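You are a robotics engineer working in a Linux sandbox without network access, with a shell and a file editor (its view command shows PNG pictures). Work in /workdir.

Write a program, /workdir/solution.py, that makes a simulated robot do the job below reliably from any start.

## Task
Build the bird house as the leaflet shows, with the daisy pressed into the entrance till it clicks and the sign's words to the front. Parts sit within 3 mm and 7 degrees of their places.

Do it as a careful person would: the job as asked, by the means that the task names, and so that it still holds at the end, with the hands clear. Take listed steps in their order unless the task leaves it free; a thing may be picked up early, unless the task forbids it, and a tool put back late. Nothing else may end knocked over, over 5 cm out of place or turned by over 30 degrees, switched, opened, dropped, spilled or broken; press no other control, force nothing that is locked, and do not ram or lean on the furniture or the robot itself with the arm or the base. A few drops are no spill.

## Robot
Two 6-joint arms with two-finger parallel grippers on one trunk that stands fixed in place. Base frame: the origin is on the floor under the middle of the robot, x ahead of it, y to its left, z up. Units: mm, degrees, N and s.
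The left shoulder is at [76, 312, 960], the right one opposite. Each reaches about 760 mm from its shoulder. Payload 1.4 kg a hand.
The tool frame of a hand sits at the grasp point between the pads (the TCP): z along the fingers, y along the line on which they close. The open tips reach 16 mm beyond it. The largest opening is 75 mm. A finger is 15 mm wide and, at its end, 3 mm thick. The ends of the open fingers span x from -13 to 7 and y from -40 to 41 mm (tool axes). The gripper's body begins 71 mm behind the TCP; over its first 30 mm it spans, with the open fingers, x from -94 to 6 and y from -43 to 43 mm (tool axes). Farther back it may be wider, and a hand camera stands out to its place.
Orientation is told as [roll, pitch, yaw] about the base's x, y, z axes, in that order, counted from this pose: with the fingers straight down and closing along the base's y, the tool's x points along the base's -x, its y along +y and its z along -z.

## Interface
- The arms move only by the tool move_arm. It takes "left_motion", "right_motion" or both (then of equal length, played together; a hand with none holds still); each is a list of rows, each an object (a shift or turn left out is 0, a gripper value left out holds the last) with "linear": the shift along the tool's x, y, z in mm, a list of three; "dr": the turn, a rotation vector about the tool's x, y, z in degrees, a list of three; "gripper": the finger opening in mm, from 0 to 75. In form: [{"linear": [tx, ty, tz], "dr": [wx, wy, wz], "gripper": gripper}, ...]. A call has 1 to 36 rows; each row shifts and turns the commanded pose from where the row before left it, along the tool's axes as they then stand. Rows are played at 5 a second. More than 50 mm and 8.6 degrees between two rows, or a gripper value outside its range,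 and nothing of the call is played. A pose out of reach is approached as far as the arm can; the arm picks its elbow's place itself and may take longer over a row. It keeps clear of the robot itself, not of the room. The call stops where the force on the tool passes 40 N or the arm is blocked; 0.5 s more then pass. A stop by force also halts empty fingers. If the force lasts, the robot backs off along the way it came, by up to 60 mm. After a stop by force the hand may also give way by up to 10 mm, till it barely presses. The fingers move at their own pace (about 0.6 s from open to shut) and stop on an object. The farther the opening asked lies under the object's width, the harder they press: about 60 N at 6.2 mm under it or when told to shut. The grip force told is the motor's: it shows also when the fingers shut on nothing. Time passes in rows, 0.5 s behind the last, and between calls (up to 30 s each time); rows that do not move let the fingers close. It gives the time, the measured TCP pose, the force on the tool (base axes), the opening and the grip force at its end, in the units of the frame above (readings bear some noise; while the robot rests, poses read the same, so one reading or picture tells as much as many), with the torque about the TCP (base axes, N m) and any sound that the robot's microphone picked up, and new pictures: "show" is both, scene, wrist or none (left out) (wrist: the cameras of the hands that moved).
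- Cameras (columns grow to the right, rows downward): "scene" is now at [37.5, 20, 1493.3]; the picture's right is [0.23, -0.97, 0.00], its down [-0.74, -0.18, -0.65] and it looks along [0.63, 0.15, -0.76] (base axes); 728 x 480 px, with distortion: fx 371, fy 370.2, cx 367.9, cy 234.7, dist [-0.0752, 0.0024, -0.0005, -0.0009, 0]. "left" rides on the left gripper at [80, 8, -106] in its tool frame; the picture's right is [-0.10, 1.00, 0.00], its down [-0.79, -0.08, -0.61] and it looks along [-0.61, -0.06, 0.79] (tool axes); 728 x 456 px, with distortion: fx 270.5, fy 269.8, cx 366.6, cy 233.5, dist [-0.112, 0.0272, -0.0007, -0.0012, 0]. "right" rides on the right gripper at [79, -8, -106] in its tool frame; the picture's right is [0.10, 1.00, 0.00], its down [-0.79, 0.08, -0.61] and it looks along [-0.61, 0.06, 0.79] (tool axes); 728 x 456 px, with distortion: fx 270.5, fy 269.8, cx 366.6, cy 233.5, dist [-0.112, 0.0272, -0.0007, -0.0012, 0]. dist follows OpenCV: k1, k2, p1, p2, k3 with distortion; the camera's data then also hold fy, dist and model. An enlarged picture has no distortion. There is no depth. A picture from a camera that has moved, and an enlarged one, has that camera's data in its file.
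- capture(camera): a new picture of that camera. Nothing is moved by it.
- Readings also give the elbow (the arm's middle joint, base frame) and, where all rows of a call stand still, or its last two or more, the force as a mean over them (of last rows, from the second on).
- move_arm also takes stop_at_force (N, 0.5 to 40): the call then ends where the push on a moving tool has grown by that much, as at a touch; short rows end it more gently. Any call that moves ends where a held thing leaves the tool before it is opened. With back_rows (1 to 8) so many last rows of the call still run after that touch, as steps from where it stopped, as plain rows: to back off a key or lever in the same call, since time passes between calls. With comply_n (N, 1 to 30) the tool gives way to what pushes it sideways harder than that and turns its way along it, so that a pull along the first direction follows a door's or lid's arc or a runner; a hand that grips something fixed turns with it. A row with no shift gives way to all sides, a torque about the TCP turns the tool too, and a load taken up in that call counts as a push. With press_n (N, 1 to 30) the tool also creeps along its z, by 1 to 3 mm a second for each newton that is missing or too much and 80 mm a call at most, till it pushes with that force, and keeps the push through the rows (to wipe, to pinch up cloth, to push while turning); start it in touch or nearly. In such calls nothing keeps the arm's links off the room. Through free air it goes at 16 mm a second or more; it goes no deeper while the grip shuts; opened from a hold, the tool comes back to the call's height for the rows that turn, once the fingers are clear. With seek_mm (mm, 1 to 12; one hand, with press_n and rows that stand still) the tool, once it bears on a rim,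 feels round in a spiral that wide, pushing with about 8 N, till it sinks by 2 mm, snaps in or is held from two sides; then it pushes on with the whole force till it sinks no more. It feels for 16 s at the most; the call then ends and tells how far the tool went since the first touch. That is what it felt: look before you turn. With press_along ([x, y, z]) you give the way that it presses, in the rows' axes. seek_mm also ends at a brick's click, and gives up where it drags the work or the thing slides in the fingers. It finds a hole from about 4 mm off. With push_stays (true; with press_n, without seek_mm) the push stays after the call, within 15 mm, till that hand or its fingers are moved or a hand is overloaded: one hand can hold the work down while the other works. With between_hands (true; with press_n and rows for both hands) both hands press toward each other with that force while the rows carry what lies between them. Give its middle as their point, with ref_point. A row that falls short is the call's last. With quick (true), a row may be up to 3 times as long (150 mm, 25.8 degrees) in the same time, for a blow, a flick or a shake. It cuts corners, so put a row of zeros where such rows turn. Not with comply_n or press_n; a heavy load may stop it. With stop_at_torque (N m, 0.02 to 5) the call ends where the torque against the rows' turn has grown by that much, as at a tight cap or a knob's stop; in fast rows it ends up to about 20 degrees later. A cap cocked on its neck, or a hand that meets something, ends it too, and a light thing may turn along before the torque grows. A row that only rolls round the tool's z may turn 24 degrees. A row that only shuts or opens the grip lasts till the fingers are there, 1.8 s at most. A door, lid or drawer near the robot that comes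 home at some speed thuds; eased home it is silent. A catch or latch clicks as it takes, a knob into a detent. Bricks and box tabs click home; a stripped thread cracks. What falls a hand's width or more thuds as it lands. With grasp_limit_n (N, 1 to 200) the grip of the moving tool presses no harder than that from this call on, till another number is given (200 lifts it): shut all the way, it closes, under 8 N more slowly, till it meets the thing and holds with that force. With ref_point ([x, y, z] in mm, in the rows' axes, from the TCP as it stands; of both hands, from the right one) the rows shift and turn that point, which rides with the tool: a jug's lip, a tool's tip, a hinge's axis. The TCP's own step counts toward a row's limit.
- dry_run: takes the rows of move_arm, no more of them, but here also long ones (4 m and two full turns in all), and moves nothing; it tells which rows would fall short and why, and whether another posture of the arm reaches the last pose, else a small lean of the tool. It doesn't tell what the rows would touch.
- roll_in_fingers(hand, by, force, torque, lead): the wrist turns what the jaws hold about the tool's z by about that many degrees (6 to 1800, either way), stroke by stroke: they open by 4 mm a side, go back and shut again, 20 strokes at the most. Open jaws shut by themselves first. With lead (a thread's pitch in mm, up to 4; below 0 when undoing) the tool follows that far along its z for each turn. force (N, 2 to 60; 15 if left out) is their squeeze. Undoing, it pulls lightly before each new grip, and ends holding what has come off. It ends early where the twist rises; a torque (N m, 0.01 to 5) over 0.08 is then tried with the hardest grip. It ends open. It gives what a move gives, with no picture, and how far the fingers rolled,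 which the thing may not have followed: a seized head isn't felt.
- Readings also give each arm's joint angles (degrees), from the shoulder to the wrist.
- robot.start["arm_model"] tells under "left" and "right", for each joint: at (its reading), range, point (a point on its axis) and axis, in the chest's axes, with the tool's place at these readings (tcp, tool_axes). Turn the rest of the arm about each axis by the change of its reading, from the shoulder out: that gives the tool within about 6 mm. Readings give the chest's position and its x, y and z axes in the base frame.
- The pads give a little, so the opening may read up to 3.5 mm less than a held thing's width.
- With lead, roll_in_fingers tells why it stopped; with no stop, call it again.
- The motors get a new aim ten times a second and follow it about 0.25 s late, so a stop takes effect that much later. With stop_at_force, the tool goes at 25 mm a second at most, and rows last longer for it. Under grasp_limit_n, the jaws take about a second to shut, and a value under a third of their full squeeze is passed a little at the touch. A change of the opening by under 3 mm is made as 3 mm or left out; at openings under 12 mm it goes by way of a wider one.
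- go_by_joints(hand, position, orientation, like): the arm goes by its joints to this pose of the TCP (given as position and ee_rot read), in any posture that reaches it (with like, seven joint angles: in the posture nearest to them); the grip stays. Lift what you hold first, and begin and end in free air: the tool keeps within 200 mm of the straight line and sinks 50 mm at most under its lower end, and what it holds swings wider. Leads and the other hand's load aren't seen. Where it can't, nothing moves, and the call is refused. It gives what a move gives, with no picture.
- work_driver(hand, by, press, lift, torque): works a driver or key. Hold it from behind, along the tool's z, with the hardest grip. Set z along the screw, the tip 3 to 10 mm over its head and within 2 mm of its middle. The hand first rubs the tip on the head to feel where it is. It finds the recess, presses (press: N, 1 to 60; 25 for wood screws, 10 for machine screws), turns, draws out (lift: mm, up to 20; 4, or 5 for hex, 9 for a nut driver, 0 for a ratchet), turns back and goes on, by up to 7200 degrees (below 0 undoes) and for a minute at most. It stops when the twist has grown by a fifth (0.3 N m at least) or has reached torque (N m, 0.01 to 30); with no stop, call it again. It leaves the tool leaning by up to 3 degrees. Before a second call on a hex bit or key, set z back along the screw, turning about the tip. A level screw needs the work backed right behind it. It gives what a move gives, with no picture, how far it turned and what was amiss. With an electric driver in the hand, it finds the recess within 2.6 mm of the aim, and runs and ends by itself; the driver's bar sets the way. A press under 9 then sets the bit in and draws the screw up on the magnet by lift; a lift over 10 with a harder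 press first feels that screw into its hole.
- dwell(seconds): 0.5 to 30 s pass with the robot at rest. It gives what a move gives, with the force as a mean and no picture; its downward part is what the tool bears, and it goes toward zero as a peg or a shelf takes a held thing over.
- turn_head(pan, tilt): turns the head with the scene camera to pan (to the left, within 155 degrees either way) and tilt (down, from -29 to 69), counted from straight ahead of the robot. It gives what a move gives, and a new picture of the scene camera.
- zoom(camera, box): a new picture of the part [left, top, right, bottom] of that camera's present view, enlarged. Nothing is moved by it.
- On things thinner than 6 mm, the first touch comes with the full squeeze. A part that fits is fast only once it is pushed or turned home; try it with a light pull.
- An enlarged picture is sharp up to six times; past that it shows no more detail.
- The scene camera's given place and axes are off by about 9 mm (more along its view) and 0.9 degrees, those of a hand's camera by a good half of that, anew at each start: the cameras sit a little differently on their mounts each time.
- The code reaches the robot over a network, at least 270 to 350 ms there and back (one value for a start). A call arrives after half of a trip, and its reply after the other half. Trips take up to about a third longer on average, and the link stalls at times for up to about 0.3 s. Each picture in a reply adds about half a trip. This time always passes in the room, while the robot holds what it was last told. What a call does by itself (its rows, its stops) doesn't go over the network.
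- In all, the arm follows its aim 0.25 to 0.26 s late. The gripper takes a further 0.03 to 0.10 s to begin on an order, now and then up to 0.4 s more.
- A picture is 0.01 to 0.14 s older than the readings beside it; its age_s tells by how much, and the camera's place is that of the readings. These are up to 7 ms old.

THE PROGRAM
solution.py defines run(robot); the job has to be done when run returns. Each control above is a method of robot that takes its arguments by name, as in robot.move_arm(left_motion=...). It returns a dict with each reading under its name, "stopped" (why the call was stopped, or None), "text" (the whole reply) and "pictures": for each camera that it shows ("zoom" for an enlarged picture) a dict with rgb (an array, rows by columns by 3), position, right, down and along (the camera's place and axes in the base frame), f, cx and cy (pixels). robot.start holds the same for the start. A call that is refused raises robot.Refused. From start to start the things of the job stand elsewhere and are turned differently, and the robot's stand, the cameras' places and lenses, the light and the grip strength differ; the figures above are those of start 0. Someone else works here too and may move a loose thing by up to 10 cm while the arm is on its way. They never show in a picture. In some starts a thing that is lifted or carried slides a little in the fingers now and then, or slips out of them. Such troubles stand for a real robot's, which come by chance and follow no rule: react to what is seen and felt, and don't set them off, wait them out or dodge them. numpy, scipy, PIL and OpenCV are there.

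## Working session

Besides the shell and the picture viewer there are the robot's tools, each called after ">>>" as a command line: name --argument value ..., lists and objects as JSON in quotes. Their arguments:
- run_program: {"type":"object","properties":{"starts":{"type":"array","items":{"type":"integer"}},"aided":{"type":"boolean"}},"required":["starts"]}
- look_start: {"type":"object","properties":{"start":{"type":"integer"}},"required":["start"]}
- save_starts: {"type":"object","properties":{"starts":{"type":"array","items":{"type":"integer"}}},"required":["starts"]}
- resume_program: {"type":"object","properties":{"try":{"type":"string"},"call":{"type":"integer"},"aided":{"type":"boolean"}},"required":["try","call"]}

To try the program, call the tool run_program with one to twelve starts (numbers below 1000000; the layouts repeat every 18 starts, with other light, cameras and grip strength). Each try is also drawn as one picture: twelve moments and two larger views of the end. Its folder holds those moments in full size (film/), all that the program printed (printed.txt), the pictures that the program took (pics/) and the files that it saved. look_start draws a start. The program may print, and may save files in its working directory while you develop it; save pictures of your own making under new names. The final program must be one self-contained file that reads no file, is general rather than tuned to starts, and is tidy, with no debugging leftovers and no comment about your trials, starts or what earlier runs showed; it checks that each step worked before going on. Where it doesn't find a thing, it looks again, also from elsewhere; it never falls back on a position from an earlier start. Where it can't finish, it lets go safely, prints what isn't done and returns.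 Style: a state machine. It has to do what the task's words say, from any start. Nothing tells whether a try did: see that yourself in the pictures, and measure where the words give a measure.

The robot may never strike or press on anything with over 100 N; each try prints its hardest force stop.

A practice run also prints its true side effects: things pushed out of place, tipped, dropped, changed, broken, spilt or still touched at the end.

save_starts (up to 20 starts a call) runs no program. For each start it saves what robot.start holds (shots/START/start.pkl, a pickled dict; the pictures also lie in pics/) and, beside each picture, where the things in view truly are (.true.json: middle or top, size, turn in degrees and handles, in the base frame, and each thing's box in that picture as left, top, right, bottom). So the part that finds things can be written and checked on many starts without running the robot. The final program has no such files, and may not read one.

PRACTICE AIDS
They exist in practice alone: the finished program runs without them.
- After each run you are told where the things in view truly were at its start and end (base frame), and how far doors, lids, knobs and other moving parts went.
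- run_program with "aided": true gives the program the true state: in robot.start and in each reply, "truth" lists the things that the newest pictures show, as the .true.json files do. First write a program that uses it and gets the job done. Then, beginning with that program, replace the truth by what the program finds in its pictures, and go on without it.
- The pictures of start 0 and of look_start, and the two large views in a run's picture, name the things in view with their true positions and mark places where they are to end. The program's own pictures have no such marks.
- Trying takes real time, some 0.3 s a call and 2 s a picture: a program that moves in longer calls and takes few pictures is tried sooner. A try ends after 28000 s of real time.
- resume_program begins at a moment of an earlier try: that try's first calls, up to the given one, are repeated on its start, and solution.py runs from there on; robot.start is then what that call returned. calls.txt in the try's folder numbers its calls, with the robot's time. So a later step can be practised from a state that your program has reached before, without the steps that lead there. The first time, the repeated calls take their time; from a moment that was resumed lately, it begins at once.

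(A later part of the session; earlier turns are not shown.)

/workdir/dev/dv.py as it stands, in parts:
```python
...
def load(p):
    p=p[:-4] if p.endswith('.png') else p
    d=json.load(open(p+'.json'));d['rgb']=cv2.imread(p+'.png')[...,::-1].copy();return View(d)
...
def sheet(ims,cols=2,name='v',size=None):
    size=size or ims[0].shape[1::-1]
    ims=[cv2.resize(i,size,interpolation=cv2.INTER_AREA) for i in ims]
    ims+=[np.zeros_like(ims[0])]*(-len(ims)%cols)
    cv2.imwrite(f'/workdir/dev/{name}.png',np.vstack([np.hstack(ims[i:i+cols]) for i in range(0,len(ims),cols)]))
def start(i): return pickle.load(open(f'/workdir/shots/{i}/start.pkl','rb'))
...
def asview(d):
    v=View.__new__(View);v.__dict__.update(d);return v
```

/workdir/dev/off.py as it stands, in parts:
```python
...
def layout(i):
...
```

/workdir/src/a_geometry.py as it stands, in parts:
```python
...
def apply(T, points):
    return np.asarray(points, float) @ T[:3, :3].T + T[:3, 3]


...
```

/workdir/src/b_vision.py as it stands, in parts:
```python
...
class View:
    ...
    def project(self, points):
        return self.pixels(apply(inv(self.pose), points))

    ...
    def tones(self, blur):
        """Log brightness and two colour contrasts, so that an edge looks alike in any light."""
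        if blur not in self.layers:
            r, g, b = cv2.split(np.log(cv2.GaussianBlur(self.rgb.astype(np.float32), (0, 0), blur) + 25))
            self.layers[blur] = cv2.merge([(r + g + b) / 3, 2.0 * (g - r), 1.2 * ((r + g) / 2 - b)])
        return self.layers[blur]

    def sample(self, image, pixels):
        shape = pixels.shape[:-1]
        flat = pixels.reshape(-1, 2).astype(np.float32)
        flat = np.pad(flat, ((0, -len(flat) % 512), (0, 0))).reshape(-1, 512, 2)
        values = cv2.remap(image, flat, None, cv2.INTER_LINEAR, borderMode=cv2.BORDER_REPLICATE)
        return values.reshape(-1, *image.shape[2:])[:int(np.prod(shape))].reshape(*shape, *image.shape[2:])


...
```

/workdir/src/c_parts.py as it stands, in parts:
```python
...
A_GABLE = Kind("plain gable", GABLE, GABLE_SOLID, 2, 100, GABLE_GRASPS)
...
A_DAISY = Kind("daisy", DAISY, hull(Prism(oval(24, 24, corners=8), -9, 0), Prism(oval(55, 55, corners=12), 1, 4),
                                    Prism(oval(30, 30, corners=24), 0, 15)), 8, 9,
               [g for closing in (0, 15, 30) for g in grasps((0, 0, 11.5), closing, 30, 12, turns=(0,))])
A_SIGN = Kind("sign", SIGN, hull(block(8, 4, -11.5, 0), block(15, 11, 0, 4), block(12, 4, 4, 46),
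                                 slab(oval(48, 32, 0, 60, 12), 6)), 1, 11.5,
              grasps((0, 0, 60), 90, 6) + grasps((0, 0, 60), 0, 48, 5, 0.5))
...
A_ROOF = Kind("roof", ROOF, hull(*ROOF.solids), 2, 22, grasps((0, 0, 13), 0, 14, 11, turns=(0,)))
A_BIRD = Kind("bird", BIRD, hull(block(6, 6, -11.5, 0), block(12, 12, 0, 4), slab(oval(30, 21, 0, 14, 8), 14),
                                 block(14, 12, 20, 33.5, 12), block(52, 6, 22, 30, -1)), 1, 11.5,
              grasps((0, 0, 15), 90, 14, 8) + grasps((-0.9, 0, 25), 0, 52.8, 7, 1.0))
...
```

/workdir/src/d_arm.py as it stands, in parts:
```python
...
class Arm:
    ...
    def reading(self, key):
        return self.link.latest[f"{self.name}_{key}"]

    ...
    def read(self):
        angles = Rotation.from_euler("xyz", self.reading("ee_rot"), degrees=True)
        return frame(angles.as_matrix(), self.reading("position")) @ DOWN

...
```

View /workdir/dev/v.png

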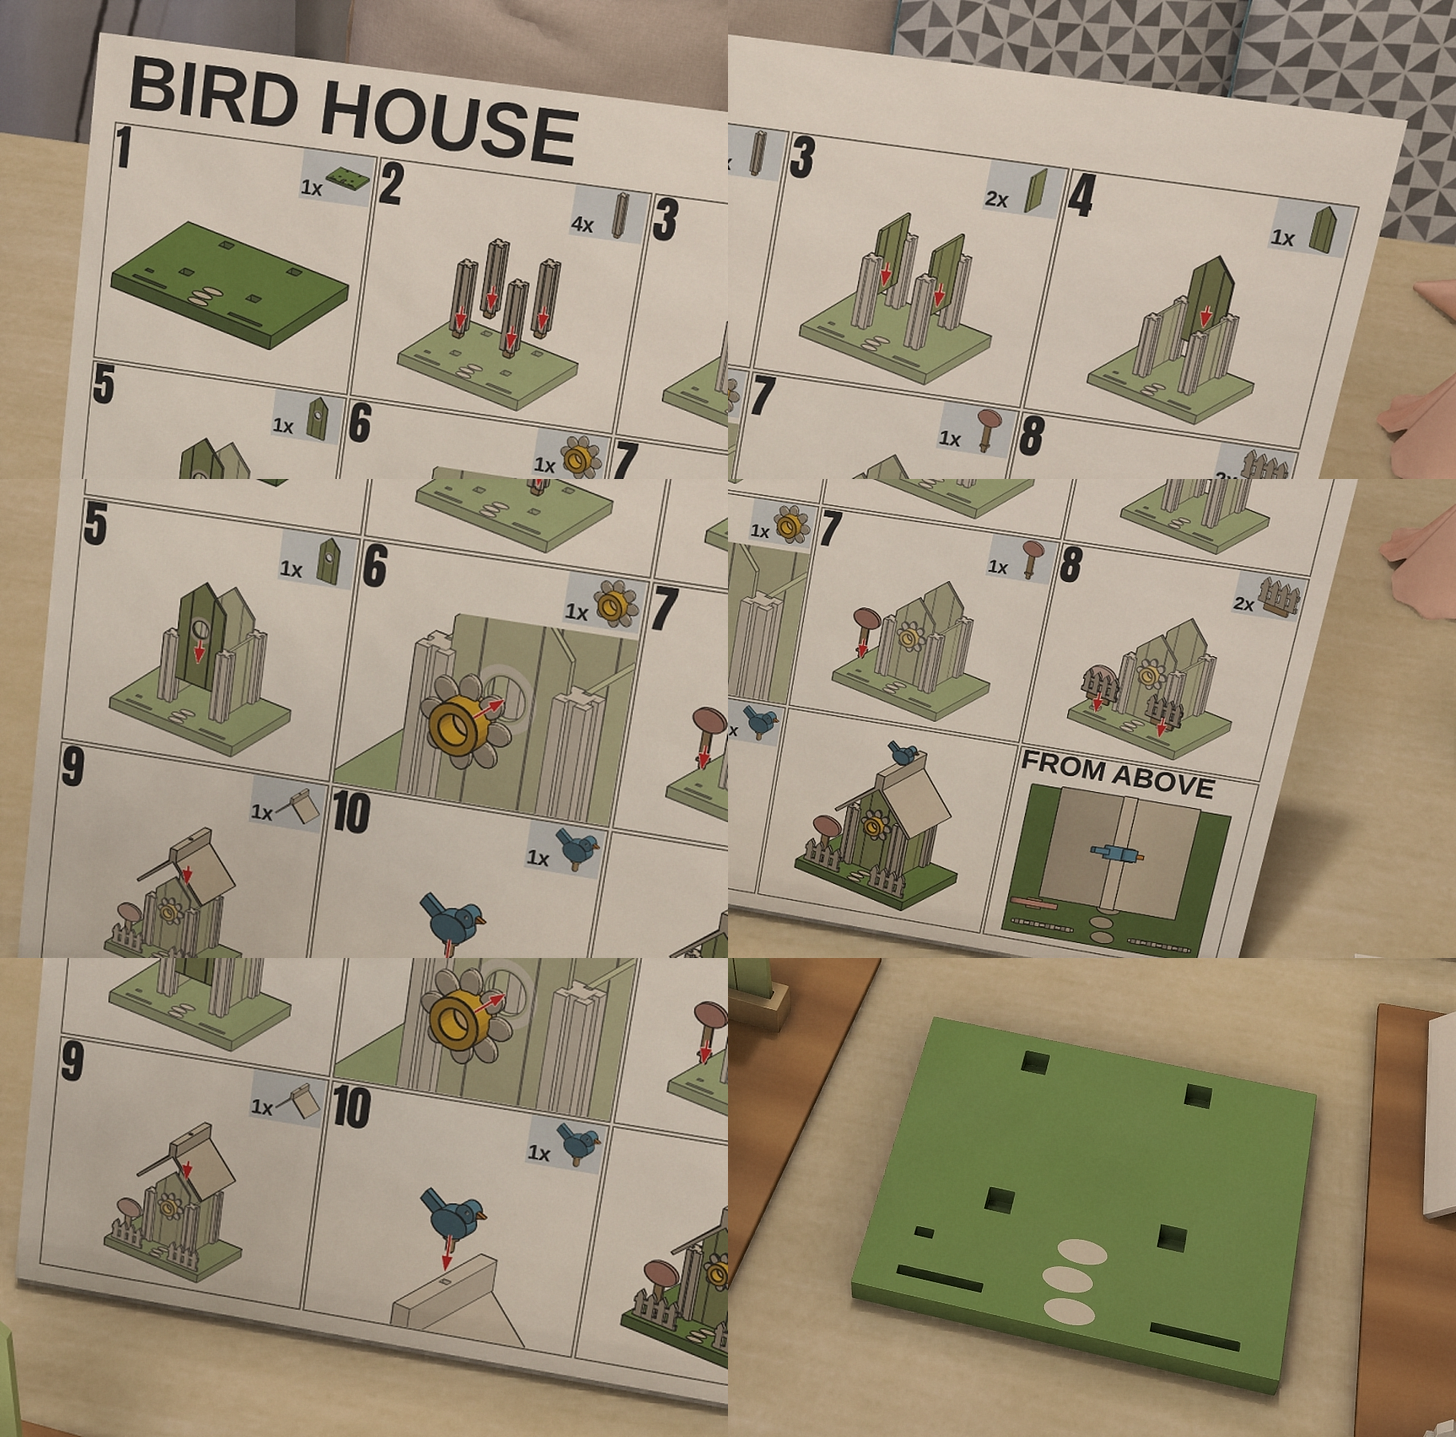

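```bash
cd /workdir; tail -32 runs/008_start2/printed.txt | cut -c1-260; tail -22 runs/008_start2/spy.txt | cut -c1-330
```

```text
[-2.  3. 15.] [-1.41  2.2   3.53]
[-2.  4. 15.] [-1.27  5.18  4.51]
[-2.  3. 15.] [-1.8   3.81  3.43]
[-2.  2. 15.] [-2.25  2.05  2.06]
[-2.  1. 15.] [-2.8   0.55  0.79]
[-2.  0. 15.] [-3.26 -1.53  0.11]
[-2. -1. 15.] [-3.27 -2.36  0.3 ]
[-2. -2. 15.] [-3.34 -2.35  0.41]
learn [0. 0. 0.] [-0.95 -2.65  0.21]
learn [0.95 2.65 0.  ] [-0.01  1.12 -0.18]
learn [0.95 1.53 0.  ] [-0.06  0.28 -0.28]
learn [1.01 1.25 0.  ] [ 0.   -0.07 -1.21]
12 [ 0.48  0.02 -2.33] [-1.5  0.4  0.1] []
9 [-0.08  0.2  -2.75] [ 0.7 -0.4  0.3] []
6 [-0.19  1.04 -3.57] [-0.8  0.4  0.2] []
3 [-0.22  0.94 -6.66] [-2.4  0.1  0.4] []
0 [-0.14  0.86 -9.36] [-0.3 -0.6 -0.2] []
-3 [  0.29   0.96 -11.75] [ 1.8 -0.2  2.2] []
-6 [ -0.13   1.04 -12.15] [ 0.4 -1.3  3.4] []
-9 [  0.55   1.05 -12.06] [ 1.1 -1.8  5.1] []
-12 [ -0.28   1.4  -12.48] [ 0.5 -1.4  5.8] []
-16 [ -0.48   1.43 -12.81] [-3.1  0.7  7.2] []
-20 [ -0.4    1.49 -12.93] [ 0.3 -0.5  9. ] []
-25 [ -0.59   1.3  -13.13] [-0.5 -0.3  9.9] []
[{'name': 'lawn plate', 'centre': [557.0, 98.0, 758.0], 'size': [200.0, 160.0, 16.0], 'yaw': 179.0, 'tilt': 0, 'foot_top_z': [750.0, 766.0]}, {'name': 'corner post', 'centre': [420.0, 497.0, 812.0], 'size': [20.0, 20.0, 111.0], 'yaw': -90.0, 'tilt': 0, 'foot_t
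pull [ -0.33   1.28 -12.43] [0.6 0.3 4.1]
[{'name': 'lawn plate', 'centre': [557.0, 98.0, 758.0], 'size': [200.0, 160.0, 16.0], 'yaw': 179.0, 'tilt': 0, 'foot_top_z': [750.0, 766.0]}, {'name': 'corner post', 'centre': [420.0, 497.0, 812.0], 'size': [20.0, 20.0, 111.0], 'yaw': -90.0, 'tilt': 0, 'foot_t
back [ -0.42   1.31 -13.77] [-3.4  0.8 11.9]
turned 45.0 [-1.9  3.4  7.2] [ 28.9  49.7  62.3  56.1 115.7  65.9]
[{'name': 'lawn plate', 'centre': [564.0, 101.0, 758.0], 'size': [200.0, 160.0, 16.0], 'yaw': -147.0, 'tilt': 0, 'foot_top_z': [750.0, 766.0]}, {'name': 'corner post', 'centre': [420.0, 497.0, 812.0], 'size': [20.0, 20.0, 111.0], 'yaw': -90.0, 'tilt': 0, 'foot
expected [557.  98. 766.] 224.0
cpu 2.706269196 calls 87 t 142.5
66 move_arm {'left_motion': 1} t=111.8 p=[518.1, 115.3, 866.0] r=[0.1, -26.3, -3.0] f=[0.7, -0.4, 0.3] gap=19.3 g=56.0 stopped=None {}
67 move_arm {'left_motion': 1} t=112.9 p=[518.8, 115.6, 865.2] r=[0.0, -26.4, -3.0] f=[-0.8, 0.4, 0.2] gap=19.3 g=55.6 stopped=None {}
68 move_arm {'left_motion': 1} t=114.0 p=[518.7, 115.6, 862.1] r=[0.0, -26.4, -3.0] f=[-2.4, 0.1, 0.4] gap=19.3 g=56.0 stopped=None {}
69 move_arm {'left_motion': 1} t=115.1 p=[518.8, 115.5, 859.4] r=[0.0, -26.3, -3.0] f=[-0.3, -0.6, -0.2] gap=19.3 g=56.0 stopped=None {}
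70 move_arm {'left_motion': 1} t=116.2 p=[518.9, 114.9, 857.0] r=[0.1, -26.3, -3.1] f=[1.8, -0.2, 2.2] gap=19.3 g=56.1 stopped=None {}
71 move_arm {'left_motion': 1} t=117.2 p=[519.0, 115.3, 856.6] r=[0.1, -26.3, -3.1] f=[0.4, -1.3, 3.4] gap=19.3 g=55.9 stopped=None {}
72 move_arm {'left_motion': 1} t=118.3 p=[518.8, 114.8, 856.7] r=[0.0, -26.4, -3.1] f=[1.1, -1.8, 5.1] gap=19.3 g=56.3 stopped=None {}
73 move_arm {'left_motion': 1} t=119.4 p=[519.2, 115.6, 856.3] r=[0.0, -26.4, -3.1] f=[0.5, -1.4, 5.8] gap=19.3 g=56.0 stopped=None {}
74 move_arm {'left_motion': 1} t=120.4 p=[518.9, 116.0, 856.0] r=[-0.1, -26.6, -3.0] f=[-3.1, 0.7, 7.2] gap=19.3 g=55.7 stopped=None {}
75 move_arm {'left_motion': 1} t=121.5 p=[518.8, 115.9, 855.9] r=[-0.1, -26.7, -3.0] f=[0.3, -0.5, 9.0] gap=19.3 g=56.3 stopped=None {}
76 move_arm {'left_motion': 1} t=122.5 p=[518.6, 116.1, 855.7] r=[-0.1, -26.7, -3.1] f=[-0.5, -0.3, 9.9] gap=19.3 g=56.1 stopped=None {}
77 capture {'camera': 'scene'}
78 move_arm {'left_motion': 1} t=124.1 p=[518.6, 116.1, 855.7] r=[-0.1, -26.7, -3.1] f=[-1.9, 0.4, 8.6] gap=19.3 g=55.7 stopped=None {}
79 move_arm {'left_motion': 6} t=126.2 p=[518.4, 116.0, 856.4] r=[-0.2, -26.8, -3.1] f=[0.6, 0.3, 4.1] gap=19.3 g=55.4 stopped=None {}
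80 capture {'camera': 'scene'}
81 move_arm {'left_motion': 5} t=128.6 p=[518.1, 116.3, 855.1] r=[-0.3, -27.0, -3.0] f=[-3.4, 0.8, 11.9] gap=19.3 g=56.0 stopped=None {}
82 move_arm {'left_motion': 22} t=133.9 p=[517.4, 88.0, 854.3] r=[-0.9, -28.1, 39.9] f=[-1.9, 3.4, 7.2] gap=19.3 g=56.1 stopped=None {}
83 capture {'camera': 'scene'}
84 move_arm {'left_motion': 1} t=136.0 p=[516.9, 82.5, 834.9] r=[-2.1, -26.5, 43.0] f=[3.0, -1.5, 0.9] gap=45.2 g=0.1 stopped=None {}
85 move_arm {'left_motion': 4} t=137.7 p=[499.3, 61.1, 850.4] r=[-2.3, -24.1, 45.6] f=[3.4, -1.3, -0.3] gap=45.2 g=0.1 stopped=None {}
86 move_arm {'left_motion': 20} t=142.5 p=[248.6, 485.1, 996.3] r=[0.4, -2.1, 18.2] f=[-2.4, -2.8, -1.8] gap=45.2 g=0.0 stopped=None {}
87 capture {'camera': 'scene'}
```

```bash
cd /workdir; python -c "
import pickle,numpy as np
s=pickle.load(open('shots/0/start.pkl','rb'))
m=s['arm_model']['left']
for k in m: print(k,m[k])
"; sed -n 1,75p runs/008_start2/printed.txt | cut -c1-160 | sed -n 8,62p
```

```text
at [-35.44, 4.64, 0.0, 102.3, 72.57, 90.57, -35.43]
range [[-148.0, 173.0], [-88.0, 118.0], [0.0, 0.0], [2.0, 175.0], [-88.0, 88.0], [2.0, 178.0], [-118.0, 118.0]]
point [[60.0, 300.0, -40.9], [76.3, 311.6, 0.0], [76.3, 311.6, 0.0], [93.7, 324.0, 263.1], [298.9, 470.0, 249.1], [331.6, 493.3, 175.5], [299.4, 470.9, 139.8]]
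axis [[0.0, 0.0, -1.0], [-0.5799, 0.8147, 0.0], [0.0, 0.0, 0.0], [-0.5799, 0.8147, 0.0], [-0.5799, 0.8147, 0.0], [0.8147, 0.5799, 0.0084], [-0.0011, -0.0131, 0.9999]]
slides [False, False, False, False, False, False, False]
tcp [255.6, 472.6, 8.8]
tool_axes [[-1.0, -0.0003, -0.0011], [-0.0003, 0.9999, 0.0131], [0.0011, 0.0131, -0.9999]]
19.3
G [ 0.25  0.36 -0.23  0.06 -0.16 -0.01]
plate [-0.69 -0.6  -0.07  0.05 -0.04  0.14] 0.97 [0.13 0.25 0.13 0.1  0.06 0.04]
held [-0.54 -0.44 -0.01  0.37  0.38  0.13] 0.8353492301311363 [0.07 0.54 0.7  0.56 0.08 0.23]
plate [ 0.83 -1.03  0.29  0.06  0.06  0.07] 0.96 [0.12 0.25 0.13 0.1  0.06 0.04]
held [ 0.01  0.05 -0.05  0.09 -0.02  0.04] 0.8356517056102634 [0.07 0.54 0.71 0.56 0.09 0.23]
plain descents
[0.59 0.68 6.49] [-0.2  0.4  0. ]
[-0.16  0.81  7.29] [ 0.4 -0.1  0.2]
[-1.14 -0.83  5.42] [0.8 0.1 0.5]
slanted
[-0.41 -0.97  0.23] [ 1.7 -0.9  0.2]
[-1.14 -0.57  1.5 ] [0.5 0.6 0.3]
[-2.3  -1.2   0.31] [ 1.4 -1.  -0.5]
degauss
[-0.76 -0.09  3.26] [-0.1 -1.1 -0.7]
[-0.6   0.55  2.65] [-2.3  0.9  0.3]
[-0.99  0.67  3.16] [-0.3  0.1  1. ]
small steps
[ 1.  0. 15.] [-0.11  0.26  2.85]
[ 2.  0. 15.] [0.33 0.2  3.05]
[ 3.  0. 15.] [ 1.83 -0.27  2.95]
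[ 4.  0. 15.] [2.88 0.46 4.24]
[ 3.  0. 15.] [2.63 0.45 4.14]
[ 2.  0. 15.] [1.74 0.72 3.94]
[ 1.  0. 15.] [1.44 0.4  3.84]
[ 0.  0. 15.] [ 0.73 -0.47  2.66]
[-1.  0. 15.] [-0.19 -1.84  0.9 ]
[-2.  0. 15.] [-1.02 -1.79  0.7 ]
[-2.  1. 15.] [-1.55  0.26  2.27]
[-2.  2. 15.] [-1.1   1.05  3.35]
[-2.  3. 15.] [-1.41  2.2   3.53]
[-2.  4. 15.] [-1.27  5.18  4.51]
[-2.  3. 15.] [-1.8   3.81  3.43]
[-2.  2. 15.] [-2.25  2.05  2.06]
[-2.  1. 15.] [-2.8   0.55  0.79]
[-2.  0. 15.] [-3.26 -1.53  0.11]
[-2. -1. 15.] [-3.27 -2.36  0.3 ]
[-2. -2. 15.] [-3.34 -2.35  0.41]
learn [0. 0. 0.] [-0.95 -2.65  0.21]
learn [0.95 2.65 0.  ] [-0.01  1.12 -0.18]
learn [0.95 1.53 0.  ] [-0.06  0.28 -0.28]
learn [1.01 1.25 0.  ] [ 0.   -0.07 -1.21]
12 [ 0.48  0.02 -2.33] [-1.5  0.4  0.1] []
9 [-0.08  0.2  -2.75] [ 0.7 -0.4  0.3] []
6 [-0.19  1.04 -3.57] [-0.8  0.4  0.2] []
3 [-0.22  0.94 -6.66] [-2.4  0.1  0.4] []
0 [-0.14  0.86 -9.36] [-0.3 -0.6 -0.2] []
-3 [  0.29   0.96 -11.75] [ 1.8 -0.2  2.2] []
-6 [ -0.13   1.04 -12.15] [ 0.4 -1.3  3.4] []
-9 [  0.55   1.05 -12.06] [ 1.1 -1.8  5.1] []
-12 [ -0.28   1.4  -12.48] [ 0.5 -1.4  5.8] []
-16 [ -0.48   1.43 -12.81] [-3.1  0.7  7.2] []
-20 [ -0.4    1.49 -12.93] [ 0.3 -0.5  9. ] []
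-25 [ -0.59   1.3  -13.13] [-0.5 -0.3  9.9] []
```

```bash
cd /workdir
cat > dev/t1.py <<'E'
exec(open('/workdir/dev/off.py').read())
for i in range(9):
    L=pickle.load(open(f'/workdir/runs/009_start{i}/log.pkl','rb'))
    v=asview(L[0][0]);T=v.tones(0.8)
    xs,ys=np.meshgrid(np.arange(250,700,10),np.arange(-500,500,10))
    s=v.sample(T,v.project(np.stack([xs,ys,0*xs+750],-1))).reshape(-1,3)
    P,BL,BR,parts=layout(i)
    def at(p,view=v): return view.sample(view.tones(0.8),view.project(np.array([p])))[0]
    tab=np.median([at(apply(P,(x,y,-16))*(1,1,1)) for x,y in((0,-110),(0,110),(-120,0),(120,0))],0)
    out=f'{i} med{np.median(s,0)} table{tab} plate{at(apply(P,(0,20,0)))-tab} board{at(apply(BR,(40,-70,0)))-tab}'
    out+='\n    '
    for k,p in parts:
        q={A_BIRD:(0,0,16),A_DAISY:(12,0,15),A_ROOF:(35,0,-28),A_SIGN:(0,0,70),A_GABLE:(0,0,80)}.get(k)
        if q: out+=f'{k.name[:5]}{at(apply(p,q))-tab} '
    print(out)
sheet([asview(pickle.load(open(f'/workdir/runs/009_start{i}/log.pkl','rb'))[0][0]).rgb[...,::-1] for i in (1,2,6,7)],2)
E
OMP_NUM_THREADS=1 python dev/t1.py
```

```text
0 med[ 4.86 -0.24  0.37] table[ 5.1  -0.22  0.31] plate[-0.26  0.48  0.16] board[-0.43 -0.32  0.23]
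    plain[-0.06  0.22  0.11] daisy[-0.02  0.03 -0.07] sign[-0.15 -0.34 -0.  ] roof[-0.04  0.03 -0.09] bird[-0.41  0.57 -0.5 ] 
1 med[ 5.14 -0.07  0.19] table[ 5.32 -0.07  0.18] plate[-0.3   0.48  0.17] board[-0.43 -0.39  0.32]
    plain[-0.61  0.13  0.21] daisy[-0.2  -0.19  0.42] sign[-0.01 -0.22 -0.  ] roof[ 0.01  0.04 -0.09] bird[-0.18  0.46 -0.37] 
2 med[ 4.82 -0.24  0.38] table[ 5.16 -0.21  0.27] plate[-0.32  0.48  0.18] board[-0.45 -0.39  0.32]
    plain[-0.14  0.22  0.12] daisy[-0.18 -0.12  0.01] sign[ 0.   -0.27 -0.  ] roof[-0.07  0.03 -0.09] bird[-0.05  0.    0.01] 
3 med[ 5.22 -0.2   0.34] table[ 5.27 -0.19  0.31] plate[-0.29  0.44  0.18] board[-0.48 -0.39  0.32]
    plain[-0.16  0.2   0.13] daisy[-0.52 -0.33  0.27] sign[-0.53 -0.35  0.3 ] roof[-0.05  0.03 -0.09] bird[-0.4  -0.15  0.09] 
4 med[ 5.06 -0.07  0.27] table[ 5.22 -0.06  0.24] plate[-0.3   0.49  0.16] board[-0.49 -0.38  0.32]
    plain[-0.26  0.23  0.13] daisy[-0.42 -0.02 -0.05] sign[-0.32 -0.32  0.03] roof[-0.06  0.03 -0.09] bird[-0.53  0.58 -0.46] 
5 med[ 5.18 -0.09  0.27] table[ 5.32 -0.08  0.26] plate[-0.3   0.45  0.17] board[-0.46 -0.38  0.32]
    plain[-0.24  0.2   0.12] daisy[-0.33 -0.18  0.1 ] sign[-0.13 -0.29 -0.01] roof[-0.04  0.03 -0.09] bird[-0.5   0.68 -0.54] 
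6 med[ 5.13 -0.24  0.33] table[ 5.22 -0.23  0.31] plate[-0.3   0.48  0.17] board[-0.45 -0.4   0.33]
    plain[-0.22  0.19  0.14] daisy[-0.53 -0.17  0.51] sign[-0.2  -0.34  0.01] roof[ 0.14  0.06 -0.13] bird[-0.57  0.58 -0.49] 
7 med[ 4.97 -0.13  0.36] table[ 5.28 -0.12  0.23] plate[-0.31  0.47  0.17] board[-0.48 -0.38  0.33]
    plain[-0.49  0.16  0.2 ] daisy[-0.14  0.01  0.01] sign[-0.58 -0.41  0.09] roof[-0.04  0.03 -0.09] bird[-0.46  0.65 -0.5 ] 
8 med[ 5.07 -0.22  0.45] table[ 5.4  -0.13  0.28] plate[-0.26  0.42  0.18] board[-0.24 -0.05 -0.03]
    plain[-0.35  0.12  0.2 ] daisy[-0.52 -0.35  0.26] sign[-0.11 -0.12  0.04] roof[-0.01  0.   -0.08] bird[-0.26 -0.07  0.06] 
```

View /workdir/dev/v.png

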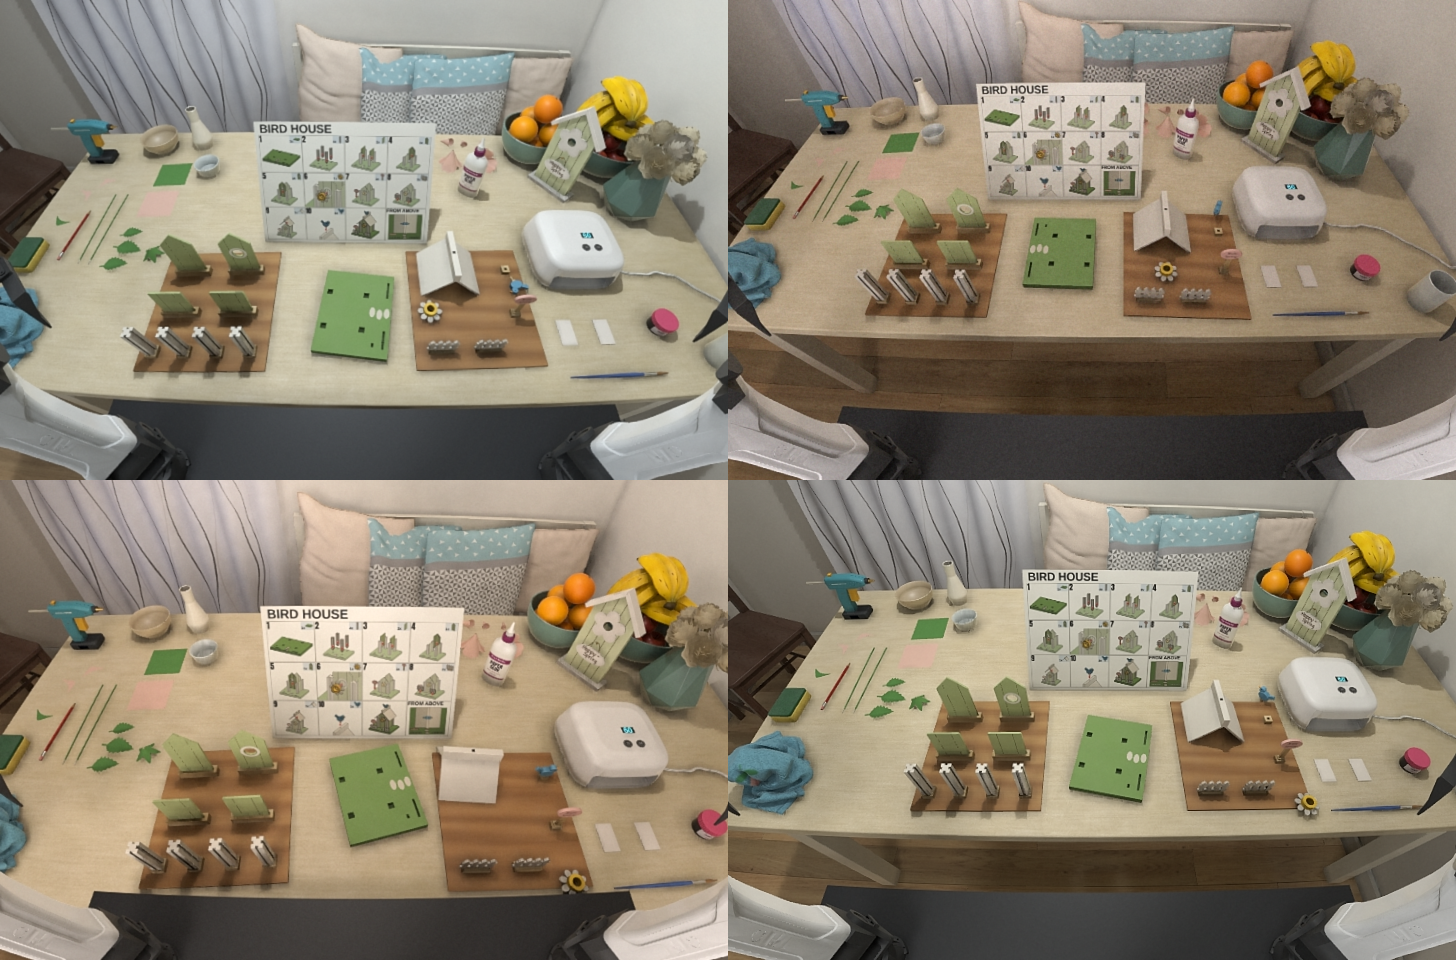

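```bash
cd /workdir; cat > dev/t1.py <<'E'
exec(open('/workdir/dev/off.py').read())
L=pickle.load(open('/workdir/runs/006_start3/log.pkl','rb'))
print([(e[0],e[1]) if isinstance(e[1],str) else (e[0] if isinstance(e[0],str) else type(e[0])) for e in L][:60]); print([type(x) for x in L[0]])
ims=[]
for i in (0,1,6,7):
    L=pickle.load(open(f'/workdir/runs/009_start{i}/log.pkl','rb'))
    v=asview(L[3][0]);ims.append(v.rgb[...,::-1]);T=v.tones(0.8)
    tab=np.median(T[-60:,:60].reshape(-1,3),0);D=(T-tab).reshape(-1,3)
    print(tab,np.median(D[D[:,2]>0.6],0),(D[:,2]>0.6).sum())
sheet(ims,2)
E
OMP_NUM_THREADS=1 python dev/t1.py
```

```text
[('corner post', 'hover'), ('corner post', 'wrist'), ('corner post', 'side'), ('corner post', 'front'), ('side wall', 'hover'), ('side wall', 'wrist'), ('side wall', 'side'), ('side wall', 'front'), ('entrance gable', 'hover'), ('entrance gable', 'wrist'), ('entrance gable', 'side'), ('entrance gable', 'front'), ('picket fence', 'hover'), ('picket fence', 'wrist'), ('picket fence', 'side'), ('picket fence', 'front'), ('garden sign', 'hover'), ('garden sign', 'wrist'), ('garden sign', 'side'), ('garden sign', 'front'), ('wooden bird', 'hover'), ('wooden bird', 'wrist'), ('wooden bird', 'side'), ('wooden bird', 'front'), ('daisy ring', 'hover'), ('daisy ring', 'wrist'), ('daisy ring', 'side'), ('daisy ring', 'front'), ('pitched roof', 'hover'), ('pitched roof', 'wrist'), ('pitched roof', 'side'), ('pitched roof', 'front')]
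[<class 'str'>, <class 'str'>, <class 'dict'>, <class 'numpy.ndarray'>, <class 'dict'>]
[ 5.15 -0.23  0.31] [-0.26 -0.22  0.82] 982
[4.97 0.4  0.34] [-0.39 -0.74  0.67] 398
[4.87 0.23 0.47] [nan nan nan] 0
[ 5.28 -0.12  0.23] [-0.42 -0.23  0.85] 1438
numpy/_core/fromnumeric.py:3860: RuntimeWarning: Mean of empty slice.
  return _methods._mean(a, axis=axis, dtype=dtype,
numpy/_core/_methods.py:136: RuntimeWarning: invalid value encountered in divide
  ret = um.true_divide(
```

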